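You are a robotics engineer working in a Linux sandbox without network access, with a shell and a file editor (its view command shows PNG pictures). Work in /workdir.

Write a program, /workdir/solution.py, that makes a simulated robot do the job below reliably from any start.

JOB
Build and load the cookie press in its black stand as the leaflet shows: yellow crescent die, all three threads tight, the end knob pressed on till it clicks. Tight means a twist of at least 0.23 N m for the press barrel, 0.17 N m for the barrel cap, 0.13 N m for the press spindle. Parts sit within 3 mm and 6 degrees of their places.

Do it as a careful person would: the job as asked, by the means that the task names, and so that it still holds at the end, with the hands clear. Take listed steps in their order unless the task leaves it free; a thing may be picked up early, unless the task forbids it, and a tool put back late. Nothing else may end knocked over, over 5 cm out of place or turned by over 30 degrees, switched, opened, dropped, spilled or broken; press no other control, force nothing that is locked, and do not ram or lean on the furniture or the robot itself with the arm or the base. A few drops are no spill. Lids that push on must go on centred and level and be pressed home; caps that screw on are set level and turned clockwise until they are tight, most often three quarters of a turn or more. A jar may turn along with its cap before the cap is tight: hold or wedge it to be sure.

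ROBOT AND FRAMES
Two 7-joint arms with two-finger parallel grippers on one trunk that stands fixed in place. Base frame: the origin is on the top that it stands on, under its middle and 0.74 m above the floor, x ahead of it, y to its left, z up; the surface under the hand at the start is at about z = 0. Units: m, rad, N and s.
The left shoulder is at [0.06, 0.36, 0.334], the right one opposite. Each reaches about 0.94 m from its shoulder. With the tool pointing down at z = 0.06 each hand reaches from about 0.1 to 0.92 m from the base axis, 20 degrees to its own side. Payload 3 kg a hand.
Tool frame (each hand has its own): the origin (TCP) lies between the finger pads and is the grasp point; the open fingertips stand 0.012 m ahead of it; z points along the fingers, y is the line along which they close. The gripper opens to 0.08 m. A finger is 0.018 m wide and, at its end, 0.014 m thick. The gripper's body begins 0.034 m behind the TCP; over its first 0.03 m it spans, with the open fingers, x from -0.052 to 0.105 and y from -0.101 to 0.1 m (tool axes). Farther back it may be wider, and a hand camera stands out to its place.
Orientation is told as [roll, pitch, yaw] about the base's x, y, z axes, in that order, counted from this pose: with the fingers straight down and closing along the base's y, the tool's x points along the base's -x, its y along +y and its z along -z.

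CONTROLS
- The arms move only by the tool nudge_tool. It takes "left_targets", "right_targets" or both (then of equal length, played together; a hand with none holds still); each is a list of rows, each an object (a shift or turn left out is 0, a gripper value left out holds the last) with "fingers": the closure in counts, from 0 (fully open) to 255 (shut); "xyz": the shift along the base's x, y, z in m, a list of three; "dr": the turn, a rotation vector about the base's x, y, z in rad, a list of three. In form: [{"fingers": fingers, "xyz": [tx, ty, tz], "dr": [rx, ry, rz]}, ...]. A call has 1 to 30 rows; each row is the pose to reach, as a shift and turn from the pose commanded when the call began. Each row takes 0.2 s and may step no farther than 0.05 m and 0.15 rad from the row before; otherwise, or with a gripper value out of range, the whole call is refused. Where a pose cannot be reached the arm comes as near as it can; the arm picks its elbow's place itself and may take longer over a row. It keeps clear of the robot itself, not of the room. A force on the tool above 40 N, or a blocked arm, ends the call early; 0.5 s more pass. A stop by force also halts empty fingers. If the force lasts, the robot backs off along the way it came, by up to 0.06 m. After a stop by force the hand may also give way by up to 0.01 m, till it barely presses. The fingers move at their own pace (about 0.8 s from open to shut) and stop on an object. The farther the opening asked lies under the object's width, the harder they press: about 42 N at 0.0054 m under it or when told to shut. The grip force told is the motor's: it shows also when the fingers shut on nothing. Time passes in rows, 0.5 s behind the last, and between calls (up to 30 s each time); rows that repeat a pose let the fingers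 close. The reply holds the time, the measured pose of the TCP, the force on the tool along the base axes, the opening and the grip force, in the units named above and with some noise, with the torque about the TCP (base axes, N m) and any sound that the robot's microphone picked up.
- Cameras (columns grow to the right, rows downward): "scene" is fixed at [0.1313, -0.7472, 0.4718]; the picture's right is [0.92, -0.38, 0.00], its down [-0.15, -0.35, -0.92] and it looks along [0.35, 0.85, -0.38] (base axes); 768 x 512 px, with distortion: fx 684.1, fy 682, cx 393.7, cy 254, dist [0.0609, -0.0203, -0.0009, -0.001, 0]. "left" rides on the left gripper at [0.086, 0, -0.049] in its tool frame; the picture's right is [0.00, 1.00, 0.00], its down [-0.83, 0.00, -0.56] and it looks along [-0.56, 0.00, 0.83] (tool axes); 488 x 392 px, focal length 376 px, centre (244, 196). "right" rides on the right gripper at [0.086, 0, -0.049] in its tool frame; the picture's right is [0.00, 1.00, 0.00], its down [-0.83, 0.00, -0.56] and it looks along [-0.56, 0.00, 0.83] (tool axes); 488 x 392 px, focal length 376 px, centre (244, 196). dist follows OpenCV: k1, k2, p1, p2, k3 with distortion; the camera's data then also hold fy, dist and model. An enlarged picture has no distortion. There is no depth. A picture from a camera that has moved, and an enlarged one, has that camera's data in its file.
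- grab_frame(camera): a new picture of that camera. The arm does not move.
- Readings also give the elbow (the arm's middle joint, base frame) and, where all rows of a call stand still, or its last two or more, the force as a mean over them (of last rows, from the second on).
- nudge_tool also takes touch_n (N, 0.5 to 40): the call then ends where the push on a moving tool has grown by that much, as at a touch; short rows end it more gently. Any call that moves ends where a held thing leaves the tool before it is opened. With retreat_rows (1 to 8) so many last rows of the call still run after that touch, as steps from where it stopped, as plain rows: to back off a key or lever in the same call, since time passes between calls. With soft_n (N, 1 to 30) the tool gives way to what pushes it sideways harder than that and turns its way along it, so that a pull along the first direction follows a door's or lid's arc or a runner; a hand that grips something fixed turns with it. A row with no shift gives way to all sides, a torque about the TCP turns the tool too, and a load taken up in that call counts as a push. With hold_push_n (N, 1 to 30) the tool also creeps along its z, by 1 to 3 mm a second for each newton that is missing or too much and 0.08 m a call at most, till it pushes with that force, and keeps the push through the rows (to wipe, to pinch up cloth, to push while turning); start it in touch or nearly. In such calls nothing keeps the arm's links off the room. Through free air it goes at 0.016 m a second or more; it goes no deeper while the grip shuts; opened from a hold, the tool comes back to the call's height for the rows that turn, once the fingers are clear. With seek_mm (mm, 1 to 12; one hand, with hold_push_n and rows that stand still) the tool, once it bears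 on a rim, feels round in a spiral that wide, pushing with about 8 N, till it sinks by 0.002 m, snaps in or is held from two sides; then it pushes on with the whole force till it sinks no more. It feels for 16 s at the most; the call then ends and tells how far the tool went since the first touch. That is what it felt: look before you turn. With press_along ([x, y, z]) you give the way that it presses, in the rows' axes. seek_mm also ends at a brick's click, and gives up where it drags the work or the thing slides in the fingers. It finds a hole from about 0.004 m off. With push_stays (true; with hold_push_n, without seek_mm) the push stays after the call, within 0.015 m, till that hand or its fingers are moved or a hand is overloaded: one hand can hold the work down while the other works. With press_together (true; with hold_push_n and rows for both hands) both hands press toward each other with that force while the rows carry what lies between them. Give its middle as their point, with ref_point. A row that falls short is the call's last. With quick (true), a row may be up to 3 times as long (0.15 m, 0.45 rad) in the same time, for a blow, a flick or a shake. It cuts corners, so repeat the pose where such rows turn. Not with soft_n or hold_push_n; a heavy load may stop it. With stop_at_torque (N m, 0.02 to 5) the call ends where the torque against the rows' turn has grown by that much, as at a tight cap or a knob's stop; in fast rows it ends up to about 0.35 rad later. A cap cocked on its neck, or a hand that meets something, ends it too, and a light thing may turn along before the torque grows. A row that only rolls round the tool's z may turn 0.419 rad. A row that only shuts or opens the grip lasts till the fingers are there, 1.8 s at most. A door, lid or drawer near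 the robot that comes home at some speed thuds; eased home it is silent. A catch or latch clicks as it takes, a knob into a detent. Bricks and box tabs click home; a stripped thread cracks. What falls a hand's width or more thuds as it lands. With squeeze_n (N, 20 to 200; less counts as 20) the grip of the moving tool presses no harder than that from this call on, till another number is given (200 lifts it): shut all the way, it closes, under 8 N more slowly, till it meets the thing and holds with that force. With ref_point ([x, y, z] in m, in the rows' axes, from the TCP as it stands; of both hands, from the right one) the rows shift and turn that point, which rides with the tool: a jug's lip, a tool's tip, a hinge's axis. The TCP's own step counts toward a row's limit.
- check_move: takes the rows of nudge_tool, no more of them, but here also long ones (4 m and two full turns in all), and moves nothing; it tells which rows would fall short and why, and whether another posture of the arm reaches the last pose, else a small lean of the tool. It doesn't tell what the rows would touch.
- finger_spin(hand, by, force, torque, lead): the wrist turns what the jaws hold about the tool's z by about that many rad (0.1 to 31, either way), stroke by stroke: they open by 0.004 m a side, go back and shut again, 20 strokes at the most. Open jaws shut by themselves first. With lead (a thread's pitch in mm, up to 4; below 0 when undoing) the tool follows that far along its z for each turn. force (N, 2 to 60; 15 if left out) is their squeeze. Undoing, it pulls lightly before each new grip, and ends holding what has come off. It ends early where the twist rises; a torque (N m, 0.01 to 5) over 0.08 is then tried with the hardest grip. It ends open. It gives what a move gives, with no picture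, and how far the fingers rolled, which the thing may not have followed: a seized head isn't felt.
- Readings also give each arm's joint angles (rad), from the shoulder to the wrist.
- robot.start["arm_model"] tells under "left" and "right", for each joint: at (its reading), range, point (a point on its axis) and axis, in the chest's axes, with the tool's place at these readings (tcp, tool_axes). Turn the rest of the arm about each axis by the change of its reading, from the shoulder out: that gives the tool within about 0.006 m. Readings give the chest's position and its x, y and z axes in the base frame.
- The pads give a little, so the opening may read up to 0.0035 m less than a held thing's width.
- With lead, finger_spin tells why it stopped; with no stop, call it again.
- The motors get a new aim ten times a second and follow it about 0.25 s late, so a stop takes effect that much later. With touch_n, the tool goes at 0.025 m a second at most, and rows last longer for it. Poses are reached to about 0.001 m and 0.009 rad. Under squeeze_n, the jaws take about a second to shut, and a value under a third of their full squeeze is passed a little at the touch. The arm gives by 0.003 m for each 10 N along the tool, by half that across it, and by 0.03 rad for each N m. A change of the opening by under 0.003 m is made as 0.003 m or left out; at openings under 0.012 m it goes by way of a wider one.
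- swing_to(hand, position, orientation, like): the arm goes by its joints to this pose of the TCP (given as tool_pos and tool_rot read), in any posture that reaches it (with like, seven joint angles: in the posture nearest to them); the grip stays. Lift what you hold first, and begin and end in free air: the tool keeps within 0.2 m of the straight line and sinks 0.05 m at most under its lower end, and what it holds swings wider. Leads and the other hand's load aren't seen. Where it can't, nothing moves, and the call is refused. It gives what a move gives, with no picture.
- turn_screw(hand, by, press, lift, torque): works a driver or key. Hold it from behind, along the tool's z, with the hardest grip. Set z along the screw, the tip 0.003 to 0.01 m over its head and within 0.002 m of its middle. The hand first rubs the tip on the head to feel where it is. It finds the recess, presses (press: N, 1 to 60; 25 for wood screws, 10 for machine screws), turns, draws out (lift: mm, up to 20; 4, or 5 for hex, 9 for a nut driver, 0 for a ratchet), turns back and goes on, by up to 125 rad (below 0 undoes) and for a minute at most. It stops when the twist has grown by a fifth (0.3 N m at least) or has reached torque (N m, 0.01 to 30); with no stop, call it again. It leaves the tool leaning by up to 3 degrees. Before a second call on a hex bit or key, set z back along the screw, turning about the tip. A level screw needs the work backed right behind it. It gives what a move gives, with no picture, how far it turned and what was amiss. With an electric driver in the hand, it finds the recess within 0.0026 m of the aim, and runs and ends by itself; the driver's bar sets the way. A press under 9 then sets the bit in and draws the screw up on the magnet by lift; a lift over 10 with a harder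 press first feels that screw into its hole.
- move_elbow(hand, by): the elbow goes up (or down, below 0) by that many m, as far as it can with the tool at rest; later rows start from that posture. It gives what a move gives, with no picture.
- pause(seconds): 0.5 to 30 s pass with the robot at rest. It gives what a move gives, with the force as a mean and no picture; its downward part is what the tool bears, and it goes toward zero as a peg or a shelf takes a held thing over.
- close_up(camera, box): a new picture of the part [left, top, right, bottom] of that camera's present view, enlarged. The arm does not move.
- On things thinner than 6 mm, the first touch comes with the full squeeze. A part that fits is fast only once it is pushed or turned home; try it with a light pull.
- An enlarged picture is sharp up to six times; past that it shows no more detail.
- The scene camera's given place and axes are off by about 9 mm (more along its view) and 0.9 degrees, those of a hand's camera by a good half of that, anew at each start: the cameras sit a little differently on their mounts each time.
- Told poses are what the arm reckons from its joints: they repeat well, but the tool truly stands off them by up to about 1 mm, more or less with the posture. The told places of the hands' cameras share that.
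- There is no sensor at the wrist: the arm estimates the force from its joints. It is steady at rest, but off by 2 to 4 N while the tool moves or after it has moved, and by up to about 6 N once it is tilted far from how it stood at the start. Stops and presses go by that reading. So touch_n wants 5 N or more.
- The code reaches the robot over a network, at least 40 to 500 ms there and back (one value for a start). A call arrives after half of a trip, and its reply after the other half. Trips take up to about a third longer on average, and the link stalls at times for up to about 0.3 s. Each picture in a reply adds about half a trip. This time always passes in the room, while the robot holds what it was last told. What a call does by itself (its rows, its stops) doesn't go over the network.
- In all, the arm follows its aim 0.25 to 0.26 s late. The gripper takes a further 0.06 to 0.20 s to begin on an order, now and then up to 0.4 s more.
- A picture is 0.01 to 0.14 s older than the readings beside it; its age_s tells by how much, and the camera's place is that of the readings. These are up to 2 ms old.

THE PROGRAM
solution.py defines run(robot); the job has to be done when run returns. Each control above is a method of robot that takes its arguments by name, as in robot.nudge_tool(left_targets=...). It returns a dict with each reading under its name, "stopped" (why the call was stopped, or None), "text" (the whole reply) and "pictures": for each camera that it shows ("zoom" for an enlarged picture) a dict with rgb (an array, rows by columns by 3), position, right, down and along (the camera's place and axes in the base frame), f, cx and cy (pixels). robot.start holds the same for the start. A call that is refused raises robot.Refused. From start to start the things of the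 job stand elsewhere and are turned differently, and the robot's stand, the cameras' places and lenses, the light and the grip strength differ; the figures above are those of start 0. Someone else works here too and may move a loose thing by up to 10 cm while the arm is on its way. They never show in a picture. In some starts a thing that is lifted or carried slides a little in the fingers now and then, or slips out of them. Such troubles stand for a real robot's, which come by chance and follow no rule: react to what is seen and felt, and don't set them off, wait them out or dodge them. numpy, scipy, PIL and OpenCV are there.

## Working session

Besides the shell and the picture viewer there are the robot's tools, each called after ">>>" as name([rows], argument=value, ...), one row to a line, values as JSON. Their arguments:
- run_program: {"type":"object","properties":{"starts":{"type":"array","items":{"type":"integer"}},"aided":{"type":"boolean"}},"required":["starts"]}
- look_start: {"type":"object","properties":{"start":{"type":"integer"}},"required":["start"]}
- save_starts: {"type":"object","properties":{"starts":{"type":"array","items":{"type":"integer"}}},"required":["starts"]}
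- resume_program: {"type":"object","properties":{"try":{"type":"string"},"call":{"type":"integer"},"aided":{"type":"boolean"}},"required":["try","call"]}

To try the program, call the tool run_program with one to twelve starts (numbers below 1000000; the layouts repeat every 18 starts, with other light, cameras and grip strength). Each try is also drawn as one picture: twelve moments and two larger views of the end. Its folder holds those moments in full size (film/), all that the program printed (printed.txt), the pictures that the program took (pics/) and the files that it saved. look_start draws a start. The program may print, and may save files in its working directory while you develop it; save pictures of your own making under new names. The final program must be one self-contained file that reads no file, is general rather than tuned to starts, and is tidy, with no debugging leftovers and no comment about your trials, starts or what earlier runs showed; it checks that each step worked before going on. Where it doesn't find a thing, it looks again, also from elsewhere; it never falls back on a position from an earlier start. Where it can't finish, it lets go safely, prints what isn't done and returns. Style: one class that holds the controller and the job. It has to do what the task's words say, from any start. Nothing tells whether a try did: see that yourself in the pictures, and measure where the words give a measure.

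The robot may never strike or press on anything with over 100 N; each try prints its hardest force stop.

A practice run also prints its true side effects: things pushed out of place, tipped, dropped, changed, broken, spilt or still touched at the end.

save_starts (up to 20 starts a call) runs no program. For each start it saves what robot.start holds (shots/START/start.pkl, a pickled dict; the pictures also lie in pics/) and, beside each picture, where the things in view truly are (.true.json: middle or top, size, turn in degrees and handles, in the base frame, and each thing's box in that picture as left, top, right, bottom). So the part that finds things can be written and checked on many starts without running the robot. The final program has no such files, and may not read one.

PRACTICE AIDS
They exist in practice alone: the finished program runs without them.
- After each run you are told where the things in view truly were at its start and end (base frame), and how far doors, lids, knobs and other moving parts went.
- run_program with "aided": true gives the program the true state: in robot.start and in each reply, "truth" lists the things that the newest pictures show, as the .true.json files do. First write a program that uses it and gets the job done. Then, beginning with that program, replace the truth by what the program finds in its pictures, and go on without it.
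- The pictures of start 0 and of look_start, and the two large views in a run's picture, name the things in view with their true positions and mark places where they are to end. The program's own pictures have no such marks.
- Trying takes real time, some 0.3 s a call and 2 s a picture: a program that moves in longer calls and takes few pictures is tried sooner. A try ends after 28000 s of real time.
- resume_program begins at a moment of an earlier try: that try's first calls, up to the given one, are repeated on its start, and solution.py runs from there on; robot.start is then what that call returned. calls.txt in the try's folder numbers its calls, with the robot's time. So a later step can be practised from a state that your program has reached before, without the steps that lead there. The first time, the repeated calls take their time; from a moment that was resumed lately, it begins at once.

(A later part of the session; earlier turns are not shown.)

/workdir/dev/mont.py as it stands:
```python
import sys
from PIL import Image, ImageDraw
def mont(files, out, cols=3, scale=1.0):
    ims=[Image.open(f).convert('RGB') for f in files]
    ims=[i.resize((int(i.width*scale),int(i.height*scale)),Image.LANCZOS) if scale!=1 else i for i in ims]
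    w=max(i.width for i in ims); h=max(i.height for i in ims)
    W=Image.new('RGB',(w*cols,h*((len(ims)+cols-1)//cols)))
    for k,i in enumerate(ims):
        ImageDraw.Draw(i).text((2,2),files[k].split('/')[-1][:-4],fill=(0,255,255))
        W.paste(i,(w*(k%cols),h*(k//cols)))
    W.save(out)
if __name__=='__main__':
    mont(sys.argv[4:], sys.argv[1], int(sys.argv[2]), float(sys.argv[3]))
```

View /workdir/m0.png

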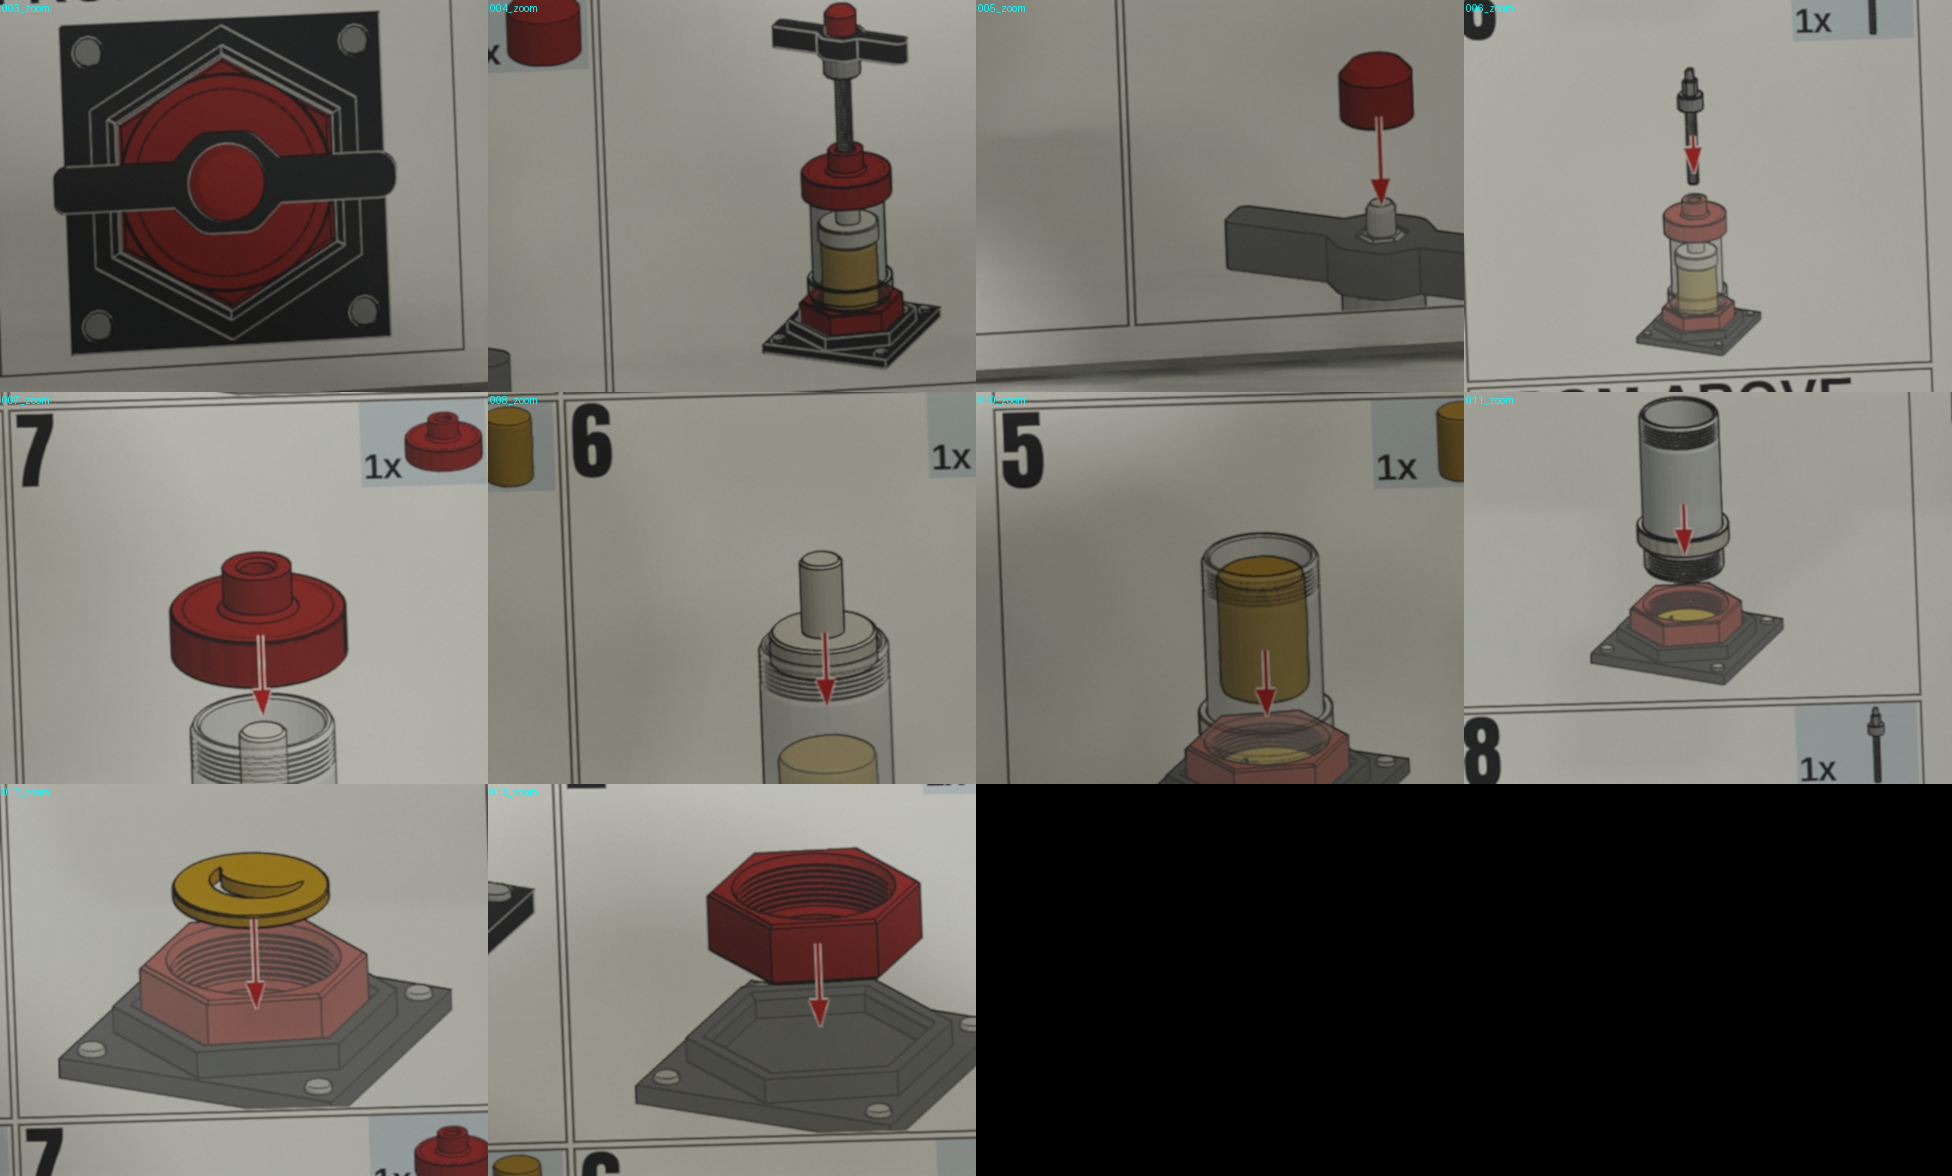

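View /workdir/m1.png

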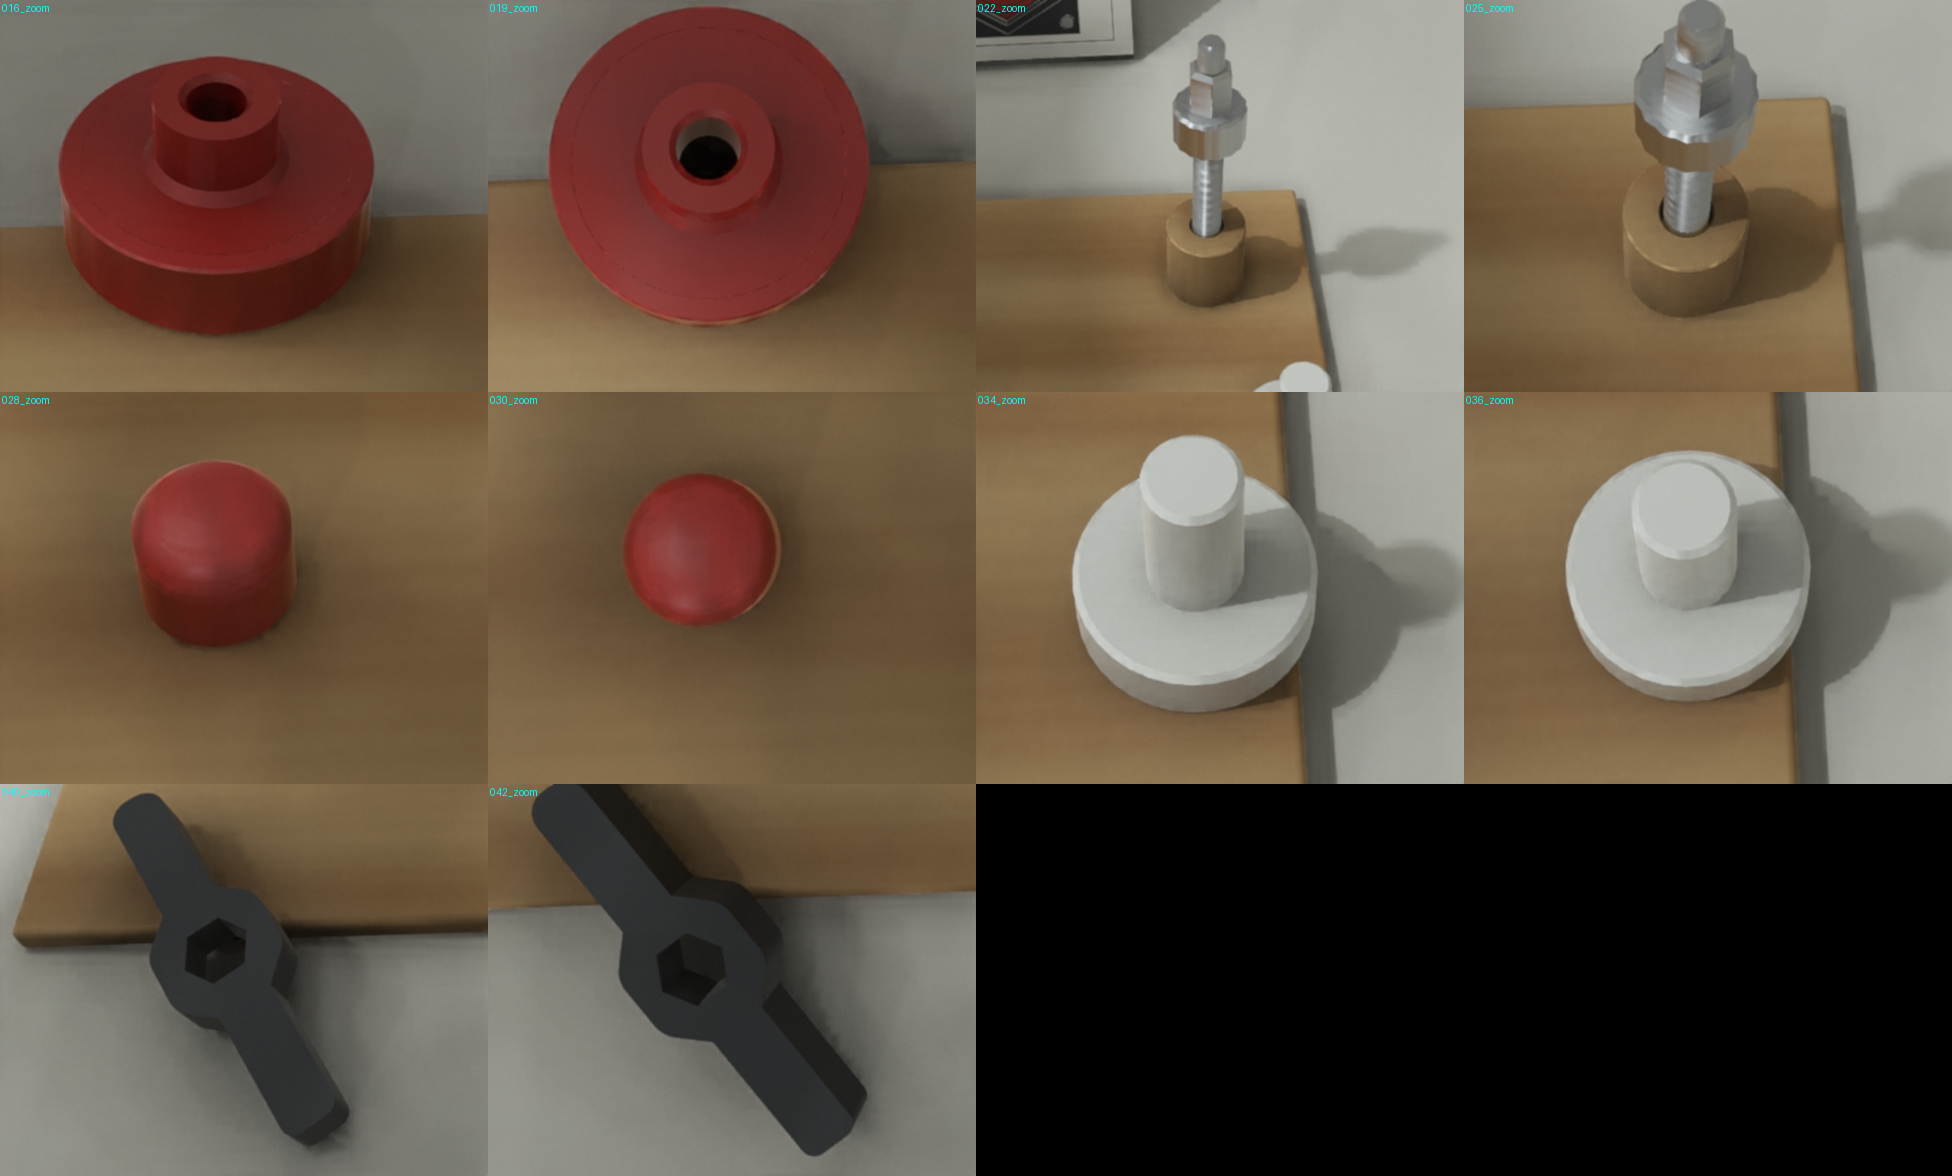

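View /workdir/m2.png

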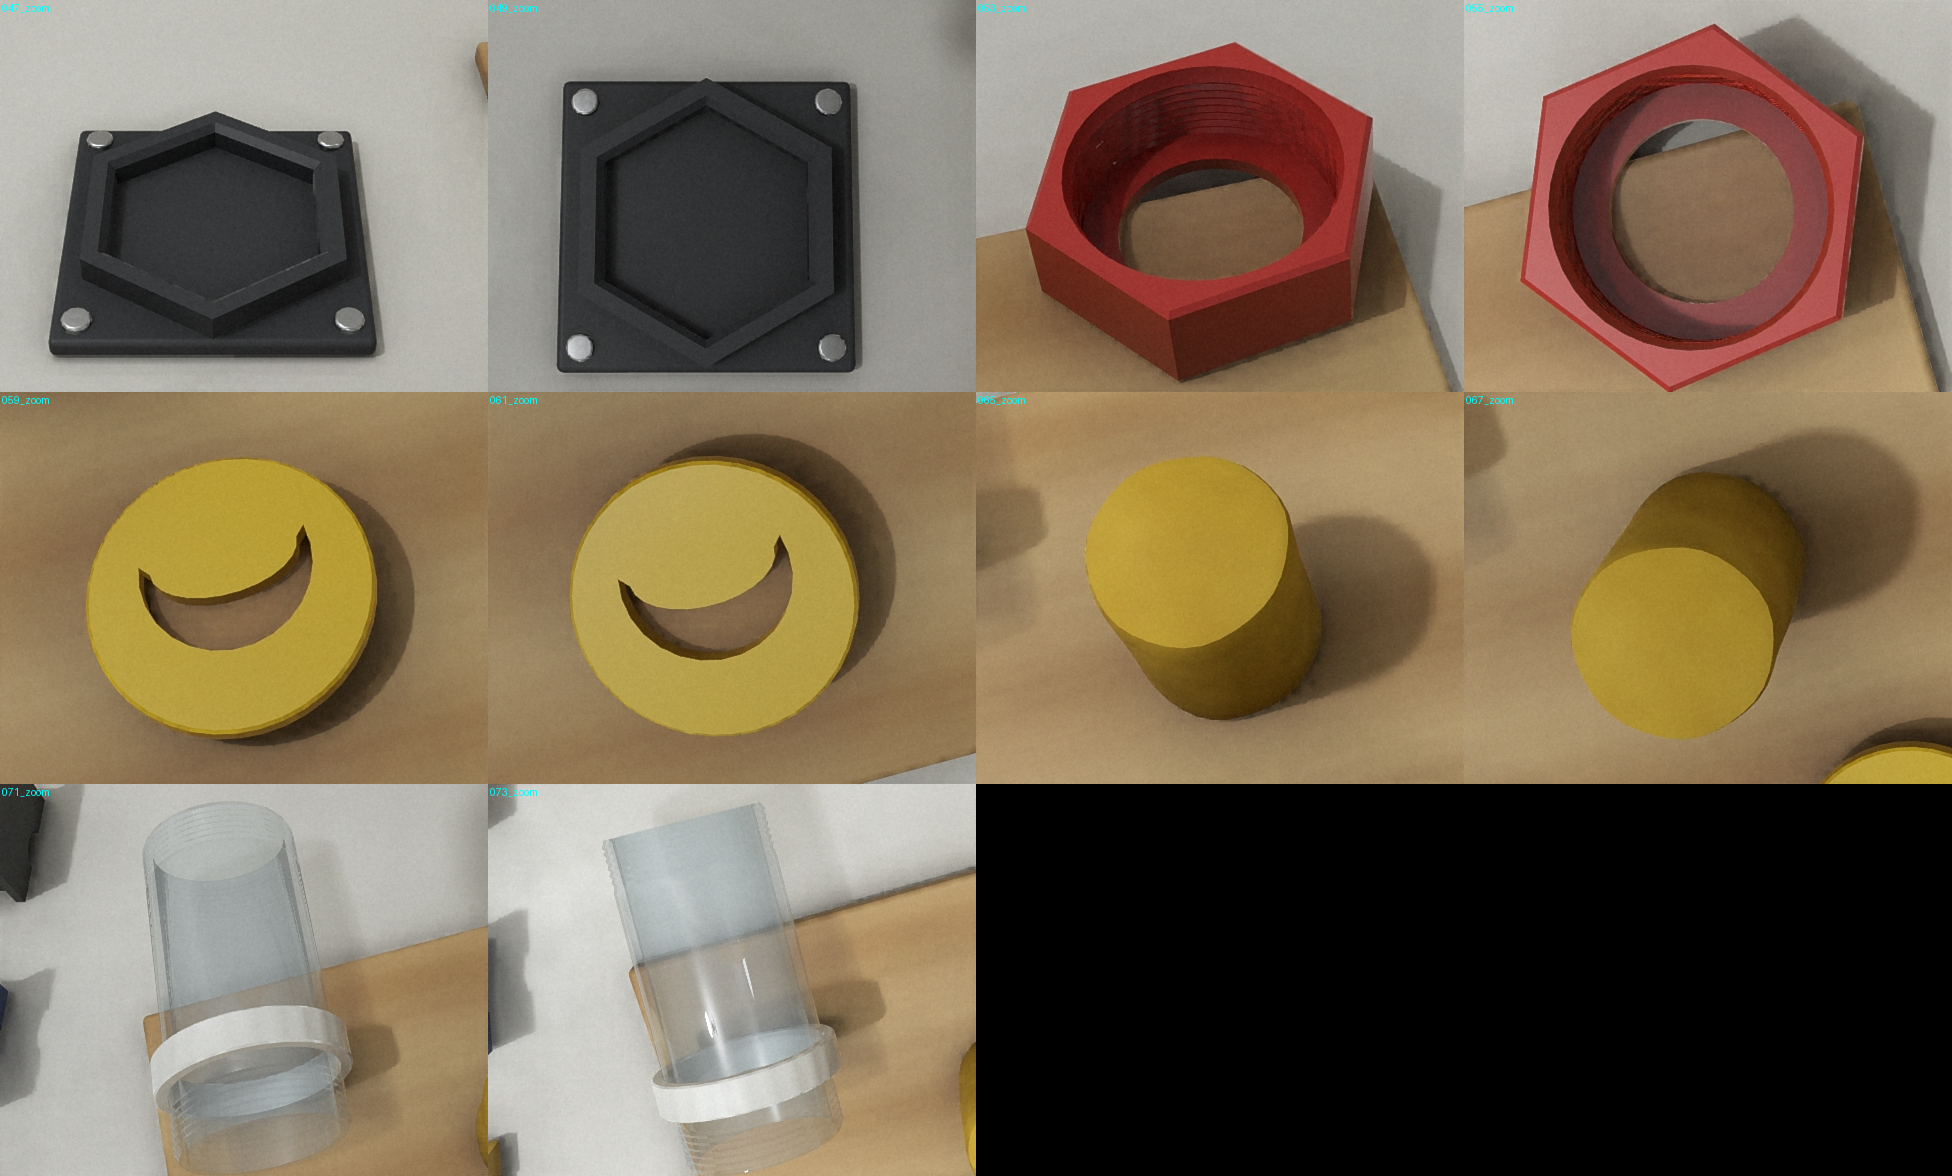

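```bash
cd /workdir
cat > dev/base.py <<'EOF'
import numpy as np, cv2, json, pickle
from scipy.spatial.transform import Rotation as Rot
R0 = np.diag([-1., 1., -1.])
def rpy2R(r): return Rot.from_euler('xyz', r).as_matrix() @ R0
def R2rpy(R): return Rot.from_matrix(R @ R0.T).as_euler('xyz')
def rv(v): return Rot.from_rotvec(v).as_matrix()
class B:
    def __init__(s, robot):
        s.r = robot; s.last = robot.start; s.pics=[]
    def pose(s, h): return np.array(s.last[h+'_tool_pos']), rpy2R(s.last[h+'_tool_rot'])
    def go(s, h, p=None, R=None, fingers=None, step=0.04, turn=0.12, **kw):
        p0, Ra = s.pose(h)
        p = p0 if p is None else np.array(p, float); R = Ra if R is None else R
        d = p - p0; w = Rot.from_matrix(R @ Ra.T).as_rotvec()
        n = int(max(1, np.ceil(np.linalg.norm(d)/step), np.ceil(np.linalg.norm(w)/turn)))
        done = 0
        while done < n:
            m = min(30, n-done)
            rows = [dict(xyz=list(d*(i+1)/n), dr=list(w*(i+1)/n)) for i in range(m)]
            if fingers is not None:
                for r in rows: r['fingers'] = fingers
            s.last = s.r.nudge_tool(**{h+'_targets': rows}, **kw)
            done += m
            if s.last['stopped']:
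                print('STOP', s.last['stopped']); return s.last
        return s.last
    def extra(s, r=None):
        r = r or s.last
        return ' | '.join(l for l in r['text'].split('\n') if not l.startswith(('left_','right_','chest','clock','left joints','right joints')))
    def zoom(s, h, P, size):
        p, R = s.pose(h)
        c = p + R @ np.array([0.086,0,-0.049])
        ax = R @ np.array([[0,1,0],[-0.8265,0,-0.563],[-0.563,0,0.8265]]).T
        q = ax.T @ (np.array(P)-c)
        u, v = 244+375.6*q[0]/q[2], 196+375.6*q[1]/q[2]
        w = max(375.6*size/q[2]/2, 33)
        box = [u-w*1.245, v-w, u+w*1.245, v+w]
        box = [int(np.clip(x,0,m)) for x,m in zip(box,[488,392,488,392])]
        r = s.r.close_up(camera=h, box=box)
        s.pics.append(dict(r['pictures']['zoom'], hand=h, tp=p, tR=R, q=s.last[h+'_joint angles']))
        return r
    def view(s, h, P, dist, pitch, yaw=0):
        R = rpy2R([0,pitch,yaw])
        al = R @ np.array([-0.563,0,0.8265])
        c = np.array(P) - al*dist
        return s.go(h, c - R @ np.array([0.086,0,-0.049]), R)
EOF
cat dev/base.py > solution.py; cat >> solution.py <<'EOF'
def run(robot):
    b = B(robot)
    S = np.array([0.335,0.075,0.005])
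    for h,sg in (('right',-1),('left',1)):
        b.go(h, [0.4,0.2*sg,0.38])
        for z in (0.2,0.1):
            b.go(h, [S[0],S[1],z], rpy2R([0,0,0]))
            for yaw in ([0,0.9*-sg,1.8*-sg,2.7*-sg,0,0.9*sg] if z>0.15 else [0, -0.9*sg]):
                r=b.go(h, [S[0],S[1],z], rpy2R([0,0,yaw])); print(h,z,yaw,r[h+'_tool_pos'],r[h+'_tool_rot'],r[h+'_joint angles'],b.extra())
                b.zoom(h,S,0.12)
        b.go(h,[S[0],S[1],0.22],rpy2R([0,0,0]))
        for pitch,yaw in ((0.6,0),(0.5,-sg*1.0),(-0.3,0)):
            r=b.view(h,S,0.27,pitch,yaw); b.zoom(h,S,0.12)
        b.go(h, [0.35,0.3*sg,0.35], rpy2R([0,0,0]))
    pickle.dump(b.pics,open('cal.pkl','wb'))
    # hand photos
    b.go('right',[0.35,-0.1,0.3],rpy2R([0,0,0]))
    b.go('left',[0.35,0.2,0.38],rpy2R([0,0,-1.57]))
    b.go('left',[0.38,0.2,0.40],rpy2R([0,-0.97,-1.57]))
    print(b.pose('left'),b.extra())
    b.zoom('left',[0.33,-0.1,0.38],0.3)
    b.go('right',[0.35,-0.1,0.3],rpy2R([0,0,1.57]))
    b.zoom('left',[0.35,-0.1,0.38],0.3)
    b.go('right',[0.35,-0.1,0.3],rpy2R([0,0,1.57]),fingers=190)
    b.zoom('left',[0.35,-0.1,0.31],0.07)
    b.go('right',[0.35,-0.1,0.3],rpy2R([0,0,0]))
    b.zoom('left',[0.35,-0.1,0.31],0.07)
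    # hands close: left horizontal, right vertical
    b.go('left',[0.35,0.0,0.3],rpy2R([0,-1.5,-1.57]),fingers=150); print(b.pose('left'),b.extra())
    r=robot.check_move(left_targets=[dict(xyz=[0,-0.01*i,-0.03]) for i in range(1,13)]); print({k:v for k,v in r.items()})
    r=robot.check_move(right_targets=[dict(xyz=[-0.03*i,-0.02*i,0]) for i in range(1,13)]); print({k:v for k,v in r.items()})
EOF
```

```text
(no output)
```

>>> run_program(starts=[2])

```text
start 2: the program ran to its end; ended at 102 s after 67 calls; force stops 0; side effects: none; picture: runs/004_start2/film.png
truly, at the start (base frame, m): nose ring middle [0.381, 0.237, 0.018], turned 143.0 degrees; crescent die middle [0.243, 0.293, 0.018], turned -74.0 degrees; dough log middle [0.3, 0.331, 0.034], turned 92.0 degrees; press piston middle [0.308, -0.245, 0.028], turned -141.0 degrees; cross handle middle [0.237, -0.067, 0.013], turned 37.0 degrees; press barrel middle [0.337, 0.416, 0.031], turned -52.0 degrees; barrel cap middle [0.417, -0.071, 0.023], turned 107.0 degrees; press spindle middle [0.377, -0.219, 0.063], turned -88.0 degrees; end knob middle [0.313, -0.136, 0.017], turned -68.0 degrees; cookie press leaflet middle [0.599, 0.027, 0.133], turned -87.0 degrees; thumb nut middle [0.46, 0.47, 0.008], turned -90.0 degrees; upper bearing block middle [0.393, 0.505, 0.019], turned -90.0 degrees; spindle board middle [0.335, -0.135, 0.019], turned -88.0 degrees; die board middle [0.287, 0.306, 0.008], turned -74.0 degrees; star die middle [0.22, 0.375, 0.018], turned -74.0 degrees; flower die middle [0.267, 0.211, 0.018], turned -74.0 degrees
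truly, at the end (base frame, m): nose ring middle [0.381, 0.237, 0.018], turned 143.0 degrees; crescent die middle [0.243, 0.293, 0.018], turned -74.0 degrees; dough log middle [0.3, 0.331, 0.034], turned 92.0 degrees; press piston middle [0.308, -0.245, 0.028], turned -141.0 degrees; cross handle middle [0.237, -0.067, 0.013], turned 37.0 degrees; press barrel middle [0.337, 0.416, 0.031], turned -52.0 degrees; barrel cap middle [0.417, -0.071, 0.023], turned 107.0 degrees; press spindle middle [0.377, -0.219, 0.063], turned -88.0 degrees; end knob middle [0.313, -0.136, 0.017], turned -68.0 degrees; spindle board middle [0.335, -0.135, 0.019], turned -88.0 degrees; cookie press leaflet middle [0.599, 0.027, 0.133], turned -87.0 degrees; flower die middle [0.267, 0.211, 0.018], turned -74.0 degrees; die board middle [0.287, 0.306, 0.008], turned -74.0 degrees
.499, 2.327, -0.073, 0.723, 0.155] 
right 0.2 1.8 [0.3346, 0.0755, 0.1996] [0.004, 0.002, 1.798] [0.449, 0.112, 0.559, 2.325, -0.087, 0.726, -0.728] 
right 0.2 2.7 [0.335, 0.0749, 0.2004] [-0.002, 0.0, 2.7] [0.386, 0.112, 0.621, 2.328, -0.099, 0.723, -1.621] 
right 0.2 0 [0.3356, 0.0744, 0.1997] [-0.004, -0.004, -0.003] [0.564, 0.103, 0.443, 2.328, -0.073, 0.723, 1.063] 
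right 0.2 -0.9 [0.335, 0.0747, 0.2002] [0.007, 0.004, -0.902] [0.614, 0.096, 0.393, 2.335, -0.056, 0.712, 1.948] 
right 0.1 0 [0.3351, 0.0752, 0.0999] [-0.01, -0.004, -0.004] [0.572, 0.347, 0.408, 2.334, -0.297, 0.513, 1.223] 
right 0.1 0.9 [0.3348, 0.075, 0.1006] [0.0, 0.005, 0.899] [0.405, 0.377, 0.565, 2.33, -0.401, 0.529, 0.393] 
left 0.2 0 [0.335, 0.0757, 0.1997] [-0.012, -0.002, 0.0] [0.288, -0.271, 0.543, 2.719, 0.239, 0.66, 0.627] 
left 0.2 -0.9 [0.3349, 0.075, 0.1997] [0.004, 0.005, -0.908] [0.412, -0.248, 0.414, 2.71, 0.154, 0.668, -0.216] 
left 0.2 -1.8 [0.3352, 0.075, 0.2002] [-0.002, -0.002, -1.796] [0.534, -0.239, 0.283, 2.712, 0.113, 0.663, -1.075] 
left 0.2 -2.7 [0.3354, 0.0747, 0.2003] [-0.002, -0.002, -2.7] [0.649, -0.232, 0.162, 2.712, 0.063, 0.661, -1.943] 
left 0.2 0 [0.3346, 0.0752, 0.1999] [0.003, 0.0, 0.0] [0.302, -0.264, 0.529, 2.71, 0.209, 0.674, 0.651] 
left 0.2 0.9 [0.3346, 0.0753, 0.2] [0.005, -0.002, 0.899] [0.173, -0.286, 0.667, 2.705, 0.278, 0.688, 1.501] 
left 0.1 0 [0.3344, 0.0745, 0.0999] [0.0, 0.0, 0.002] [0.161, 0.089, 0.611, 2.737, -0.157, 0.337, 0.92] 
left 0.1 -0.9 [0.3352, 0.0747, 0.0999] [0.003, -0.004, -0.9] [0.07, 0.098, 0.691, 2.735, -0.202, 0.333, 0.051] 
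(array([0.3808, 0.2   , 0.4004]), array([[-4.95797361e-03,  9.99987674e-01,  2.65951168e-04],
       [ 5.63626824e-01,  3.01416613e-03, -8.26024042e-01],
       [-8.26014662e-01, -3.94550819e-03, -5.63634821e-01]])) 
(array([0.3496, 0.    , 0.2995]), array([[ 0.00288089,  0.99999523, -0.00111184],
       [ 0.06368794, -0.00129306, -0.99796902],
       [-0.9979657 ,  0.00280423, -0.06369136]])) 
{'stopped': None, 'text': 'every row is in reach', 'every row is in reach': '', 'pictures': {}}
{'stopped': None, 'text': "right hand would fall short: row 6, 7, 8, 9, 10, 11, 12 (row 6: the arm would meet the robot's body; short by 0.008 m and 0.0 rad; no clear posture reaches the last pose from here)", 'right hand would fall short': "row 6, 7, 8, 9, 10, 11, 12 (row 6: the arm would meet the robot's body; short by 0.008 m and 0.0 rad; no clear posture reaches the last pose from here)", 'pictures': {}}
```

```bash
cd /workdir && ls runs/004_start2; f=$(ls runs/004_start2/pics/*zoom.png | tail -4); python3 dev/mont.py m.png 4 1 $f
```

```text
cal.pkl
calls.txt
film
film.png
pics
printed.txt
solution.py
```

View /workdir/m.png

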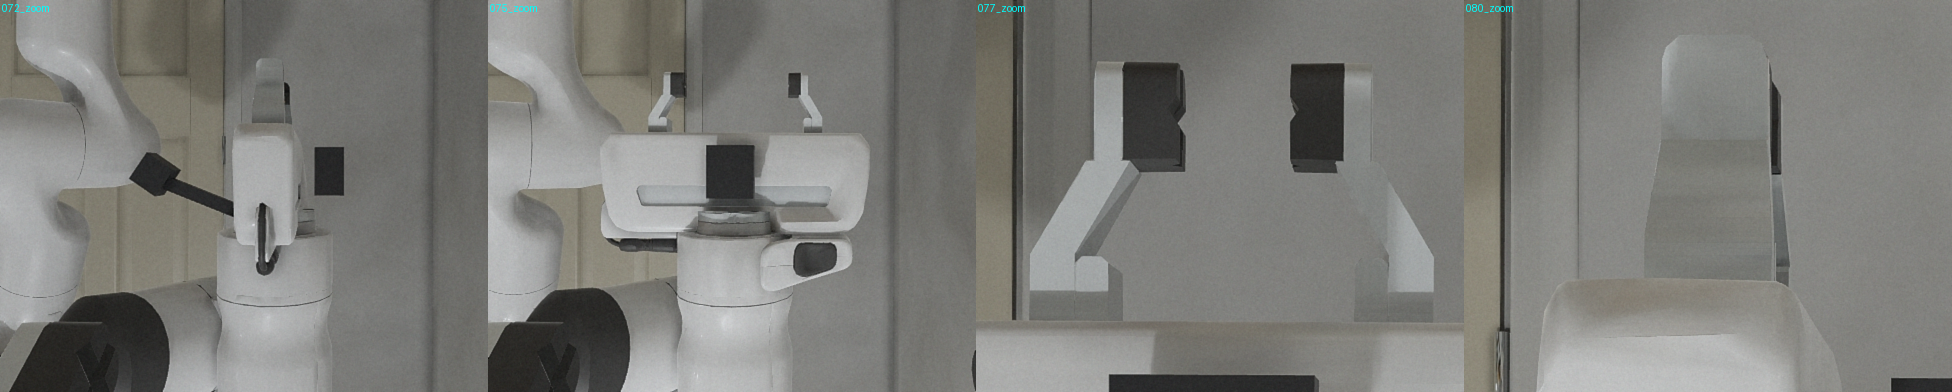

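```bash
cd /workdir && cat > dev/cal1.py <<'EOF'
import pickle, numpy as np, cv2
from scipy.optimize import least_squares
from scipy.spatial.transform import Rotation as Rot
P=pickle.load(open('runs/004_start2/cal.pkl','rb'))
def cam(p,x):
    A=np.array([p['right'],p['down'],p['along']]).T
    u,_,vt=np.linalg.svd(A); A=u@vt
    return p['position']+A@x[:3], A@Rot.from_rotvec(x[3:6]).as_matrix()
def proj(p,x,X):
    c,A=cam(p,x); q=(X-c)@A
    return q[:,:2]/q[:,2:]*p['f']+[p['cx'],p['cy']]
sq=np.array([[1,1],[-1,1],[-1,-1],[1,-1.]])
def screws(s):
    c,sn=np.cos(s[3]),np.sin(s[3]); xy=sq*s[4]@np.array([[c,sn],[-sn,c]])+s[:2]
    return np.c_[xy,np.full(4,s[2])]
s0=np.array([0.335,0.075,0.007,0,0.034])
obs=[]
for p in P:
    g=cv2.GaussianBlur(p['rgb'].mean(2).astype(np.float32),(0,0),1)
    m=(g>85).astype(np.uint8)
    n,l,st,ce=cv2.connectedComponentsWithStats(m)
    cand=[ce[i] for i in range(1,n) if 80<st[i,4]<1200]
    uv=proj(p,np.zeros(6),screws(s0))
    o=[]
    for k in range(4):
        d=[np.linalg.norm(c-uv[k]) for c in cand]
        if d and min(d)<70:o.append((k,cand[int(np.argmin(d))]))
    obs.append(o)
print([len(o) for o in obs])
for h in ('right','left'):
  for sel in (range(11),range(6),range(8)):
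    idx=[i for i,p in enumerate(P) if p['hand']==h]; idx=[idx[i] for i in sel]
    def res(x):
        X=screws(x[6:]);r=[]
        for i in idx:
            uv=proj(P[i],x[:6],X)
            for k,c in obs[i]: r+=list((uv[k]+0.0-c-0.5)/P[i]['f']*np.linalg.norm(P[i]['position']-X[k])*1e3)
        return np.r_[r,x[:3]*10,x[3:6]*5]
    o=least_squares(res,np.r_[np.zeros(6),s0],loss='soft_l1',f_scale=0.3)
    print(h,len(idx),np.round(o.x*1e3,2),'rms',np.sqrt(np.mean(o.fun**2)))
    if len(idx)==11:
        k=0
        for i in idx:
            n=2*len(obs[i]); print('   ',np.round(o.fun[k:k+n].reshape(-1,2).mean(0),2),np.round(o.fun[k:k+n].reshape(-1,2).std(0),2)); k+=n
EOF
python3 dev/cal1.py
```

```text
[4, 3, 2, 4, 4, 4, 2, 2, 4, 4, 2, 4, 3, 4, 4, 4, 4, 3, 4, 4, 4, 2]
right 11 [ 1.0200e+00 -6.0400e+00  4.1700e+00  2.0000e-01 -1.7260e+01  7.9300e+00
  3.2956e+02  8.0490e+01  7.7200e+00 -1.4900e+00  3.5110e+01] rms 0.15044275518246736
    [-0.21  0.03] [0.01 0.04]
    [0.   0.04] [0.1  0.03]
    [-0.04  0.04] [0.03 0.05]
    [0.04 0.02] [0.07 0.04]
    [ 0.14 -0.04] [0.03 0.04]
    [ 0.04 -0.24] [0.04 0.42]
    [-0.01  0.01] [0.02 0.09]
    [-0.02 -0.  ] [0.07 0.09]
    [-0.15  0.06] [0.03 0.04]
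    [ 0.02 -0.07] [0.03 0.08]
    [0.3  0.03] [0.04 0.04]
right 6 [ -0.    12.05   6.76  -2.51 -11.95   1.21 330.57  79.32  60.91   6.76
  28.43] rms 0.1348215723327616
right 8 [ 2.7000e-01 -5.1000e-01 -3.1700e+00  1.0700e+00 -1.3060e+01  3.2900e+00
  3.2954e+02  8.0410e+01  1.7480e+01  4.3300e+00  3.5010e+01] rms 0.1504100505262039
left 11 [  1.     1.41  -1.49  -1.22  -6.45  -4.6  329.62  80.59   7.17   2.38
  35.04] rms 0.25067729501586195
    [-0.07  0.02] [0.06 0.02]
    [-0.08 -0.16] [0.08 0.03]
    [0.28 0.11] [0.13 0.17]
    [-0.14  0.06] [0.04 0.09]
    [0.04 0.07] [0.04 0.06]
    [-0.02 -0.14] [0.07 0.04]
    [0.09 0.16] [0.13 0.06]
    [-0.05 -0.45] [0.2 0.8]
    [ 0.07 -0.01] [0.03 0.05]
    [-0.06 -0.08] [0.17 0.35]
    [-0.09 -0.03] [0.02 0.03]
left 6 [  3.09  -0.61  -2.21  -3.84 -20.13  15.9  329.66  80.83   2.77 -22.25
  35.66] rms 0.13128486881032647
left 8 [  3.06   5.39  -7.75  -1.78 -19.8   14.32 329.74  80.71  14.3  -20.99
  35.11] rms 0.25186812586754265
```

```bash
cd /workdir
cat >> dev/base.py <<'EOF'
    def T(s, n):
        for t in s.last.get('truth',[]):
            if t['name']==n: return t
    def st(s, h, tag=''):
        l=s.last; print(tag, l[h+'_tool_pos'], l[h+'_tool_rot'], 'F',l[h+'_wrist_force'], 'M',l[h+'_ft_torque'], 'o',l[h+'_opening'], l[h+'_grip_force'], s.extra())
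    def tr(s, n):
        s.last=s.r.grab_frame(camera='scene') if s.T(n) is None else s.last
        t=s.T(n); print('   ',n,t and (t['centre'],t['yaw'],t['tilt']))
    def fing(s, h, w, **kw):
        s.last=s.r.nudge_tool(**{h+'_targets':[dict(fingers=int(round(255*(1-w/0.08))))]*3}, **kw); return s.last
    def fine(s,h,p,R):
        s.go(h,p,R); s.go(h,p,R)
    def pick(s,h,p,yaw,w=0.08,sq=20,zs=0.2,R=None):
        R=rpy2R([0,0,yaw]) if R is None else R; p=np.array(p)
        s.go(h,[*s.pose(h)[0][:2],max(zs,s.pose(h)[0][2])])
        s.go(h,[p[0],p[1],zs],R,fingers=int(255*(1-w/0.08)))
        s.fine(h,p-R[:,2]*0.05,R); s.go(h,p,R,step=0.015); s.st(h,'at')
        s.fing(h,0,squeeze_n=sq); s.st(h,'gripped')
        s.go(h,[p[0],p[1],zs]); s.st(h,'lifted')
EOF
cat dev/base.py > solution.py; cat >> solution.py <<'EOF'
def run(robot):
    b = B(robot); b.TT={t['name']:t for t in robot.start['truth']}
    S = np.array([0.28,-0.07,0.0]); h='left'
    def cam(z=0.02,sz=0.12):
        b.last=b.zoom('right',S+[0,0,z],sz)
    b.go('right',[0.35,-0.3,0.35]); b.go('right',[0.30,-0.27,0.10],rpy2R([0,-0.6,1.57])); b.st('right')
    b.go(h,[0.35,0.2,0.35])
    b.pick(h,[0.344,0.008,0.021],np.radians(130-90-60))
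    R=rpy2R([0,0,0])
    b.go(h,S+[0,0,0.2],R); b.fine(h,S+[0,0,0.04],R); cam()
    b.go(h,S+[0,0,0.02],R,step=0.003,touch_n=6); b.st(h,'touch'); cam(); b.tr('nose ring')
    b.fing(h,0.075); b.go(h,S+[0,0,0.1]); cam(); b.tr('nose ring')
    b.pick(h,[0.185,0.13,0.0275],0,w=0.065)
    b.go(h,S+[0,0,0.2],R); b.fine(h,S+[0,0,0.046],R); cam()
    b.go(h,S+[0,0,0.03],R,step=0.003,touch_n=6); b.st(h,'touch'); cam()
    b.go(h,b.pose(h)[0]+[0,0,0.0015]); b.fing(h,0.06); b.st(h,'open');b.go(h,S+[0,0,0.1]); cam(); b.tr('crescent die')
    b.pick(h,[0.275,0.209,0.088],0,sq=30,zs=0.25)
    b.go(h,S+[0,0,0.25],R); b.fine(h,S+[0,0,0.112],R); cam(0.04)
    b.go(h,S+[0,0,0.085],R,step=0.003,touch_n=6); b.st(h,'touch'); cam(0.04); b.tr('press barrel')
    for i in range(3):
        b.last=robot.finger_spin(hand=h,by=12,force=20,torque=0.35,lead=2); b.st(h,'spin'); cam(0.04); b.tr('press barrel')
EOF
```

```text
(no output)
```

>>> run_program(starts=[3], aided=true)

```text
start 3: the program crashed; ended at 21 s after 14 calls; force stops 0; side effects: none; picture: runs/005_start3/film.png
truly, at the start (base frame, m): nose ring middle [0.344, 0.008, 0.01], turned 130.0 degrees; crescent die middle [0.185, 0.13, 0.018], turned -94.0 degrees; dough log middle [0.31, 0.143, 0.034], turned 176.0 degrees; press piston middle [0.255, -0.417, 0.024], turned -9.0 degrees; cross handle middle [0.281, -0.156, 0.015], turned 149.0 degrees; press barrel middle [0.275, 0.209, 0.056], turned -94.0 degrees; barrel cap middle [0.171, -0.182, 0.02], turned -85.0 degrees; press spindle middle [0.31, -0.36, 0.063], turned -90.0 degrees; end knob middle [0.365, -0.184, 0.012], turned -173.0 degrees; cookie press leaflet middle [0.523, 0.025, 0.133], turned -84.0 degrees; spindle board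 middle [0.27, -0.275, 0.019], turned -90.0 degrees
truly, at the end (base frame, m): nose ring middle [0.348, 0.012, 0.01], turned 130.0 degrees; crescent die middle [0.185, 0.13, 0.018], turned -94.0 degrees; dough log middle [0.31, 0.143, 0.034], turned 176.0 degrees; press piston middle [0.255, -0.417, 0.024], turned -9.0 degrees; cross handle middle [0.281, -0.156, 0.015], turned 149.0 degrees; press barrel middle [0.275, 0.209, 0.056], turned -94.0 degrees; barrel cap middle [0.171, -0.182, 0.02], turned -85.0 degrees; press spindle middle [0.31, -0.36, 0.063], turned -90.0 degrees; end knob middle [0.365, -0.184, 0.012], turned -173.0 degrees; flower die middle [0.179, 0.045, 0.018], turned -94.0 degrees; die board middle [0.23, 0.127, 0.008], turned -94.0 degrees; spindle board middle [0.27, -0.275, 0.019], turned -90.0 degrees; cookie press leaflet middle [0.478, 0.043, 0.133], turned -75.0 degrees; star die middle [0.19, 0.215, 0.018], turned -94.0 degrees
 [0.3268, -0.2862, 0.2335] [0.126, -0.278, 0.705] F [-0.3, 0.1, 0.2] M [0.01, -0.02, 0.03] o 0.08 0.1 right hand out of reach, approached as far as the arm can: row 7 (row 7: the arm would meet the robot's body; short by 0.008 m and 0.052 rad)
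at [0.3446, 0.0079, 0.0212] [-0.003, 0.004, -0.351] F [-0.4, 0.9, 0.8] M [-0.25, 0.01, 0.09] o 0.08 0.1 
gripped [0.3445, 0.008, 0.0212] [-0.003, 0.004, -0.351] F [-0.4, 0.8, 0.8] M [-0.26, 0.02, 0.1] o 0.0558 17.5 
STOP stopped in row 4 (left hand): the held thing left the tool; the commanded pose is now the measured one
lifted [0.3441, 0.0086, 0.1509] [-0.005, -0.002, -0.344] F [1.2, 0.3, 0.3] M [-0.2, -0.01, -0.07] o 0.0363 0.1 stopped in row 4 (left hand): the held thing left the tool; the commanded pose is now the measured one
Traceback (most recent call last):
  File "solution.py", line 76, in run
    b.go(h,S+[0,0,0.02],R,step=0.003,touch_n=6); b.st(h,'touch'); cam(); b.tr('nose ring')
    ~~~~^^^^^^^^^^^^^^^^^^^^^^^^^^^^^^^^^^^^^^^
  File "solution.py", line 12, in go
    p0, Ra = s.pose(h)
             ~~~~~~^^^
  File "solution.py", line 10, in pose
    def pose(s, h): return np.array(s.last[h+'_tool_pos']), rpy2R(s.last[h+'_tool_rot'])
                                    ~~~~~~^^^^^^^^^^^^^^^
KeyError: 'left_tool_pos'
```

```bash
cd /workdir && d=$(ls -d runs/* | tail -1); cat $d/printed.txt; python3 dev/mont.py m.png 4 0.8 $d/pics/*zoom.png; tail -4 $d/calls.txt
```

```text
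 [0.3268, -0.2862, 0.2335] [0.126, -0.278, 0.705] F [-0.3, 0.1, 0.2] M [0.01, -0.02, 0.03] o 0.08 0.1 right hand out of reach, approached as far as the arm can: row 7 (row 7: the arm would meet the robot's body; short by 0.008 m and 0.052 rad)
at [0.3446, 0.0079, 0.0212] [-0.003, 0.004, -0.351] F [-0.4, 0.9, 0.8] M [-0.25, 0.01, 0.09] o 0.08 0.1 
gripped [0.3445, 0.008, 0.0212] [-0.003, 0.004, -0.351] F [-0.4, 0.8, 0.8] M [-0.26, 0.02, 0.1] o 0.0558 17.5 
STOP stopped in row 4 (left hand): the held thing left the tool; the commanded pose is now the measured one
lifted [0.3441, 0.0086, 0.1509] [-0.005, -0.002, -0.344] F [1.2, 0.3, 0.3] M [-0.2, -0.01, -0.07] o 0.0363 0.1 stopped in row 4 (left hand): the held thing left the tool; the commanded pose is now the measured one
Traceback (most recent call last):
  File "solution.py", line 76, in run
    b.go(h,S+[0,0,0.02],R,step=0.003,touch_n=6); b.st(h,'touch'); cam(); b.tr('nose ring')
    ~~~~^^^^^^^^^^^^^^^^^^^^^^^^^^^^^^^^^^^^^^^
  File "solution.py", line 12, in go
    p0, Ra = s.pose(h)
             ~~~~~~^^^
  File "solution.py", line 10, in pose
    def pose(s, h): return np.array(s.last[h+'_tool_pos']), rpy2R(s.last[h+'_tool_rot'])
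                                    ~~~~~~^^^^^^^^^^^^^^^
KeyError: 'left_tool_pos'
11 18.7 s nudge_tool
12 20.4 s nudge_tool
13 21.2 s nudge_tool
14 21.3 s close_up
```

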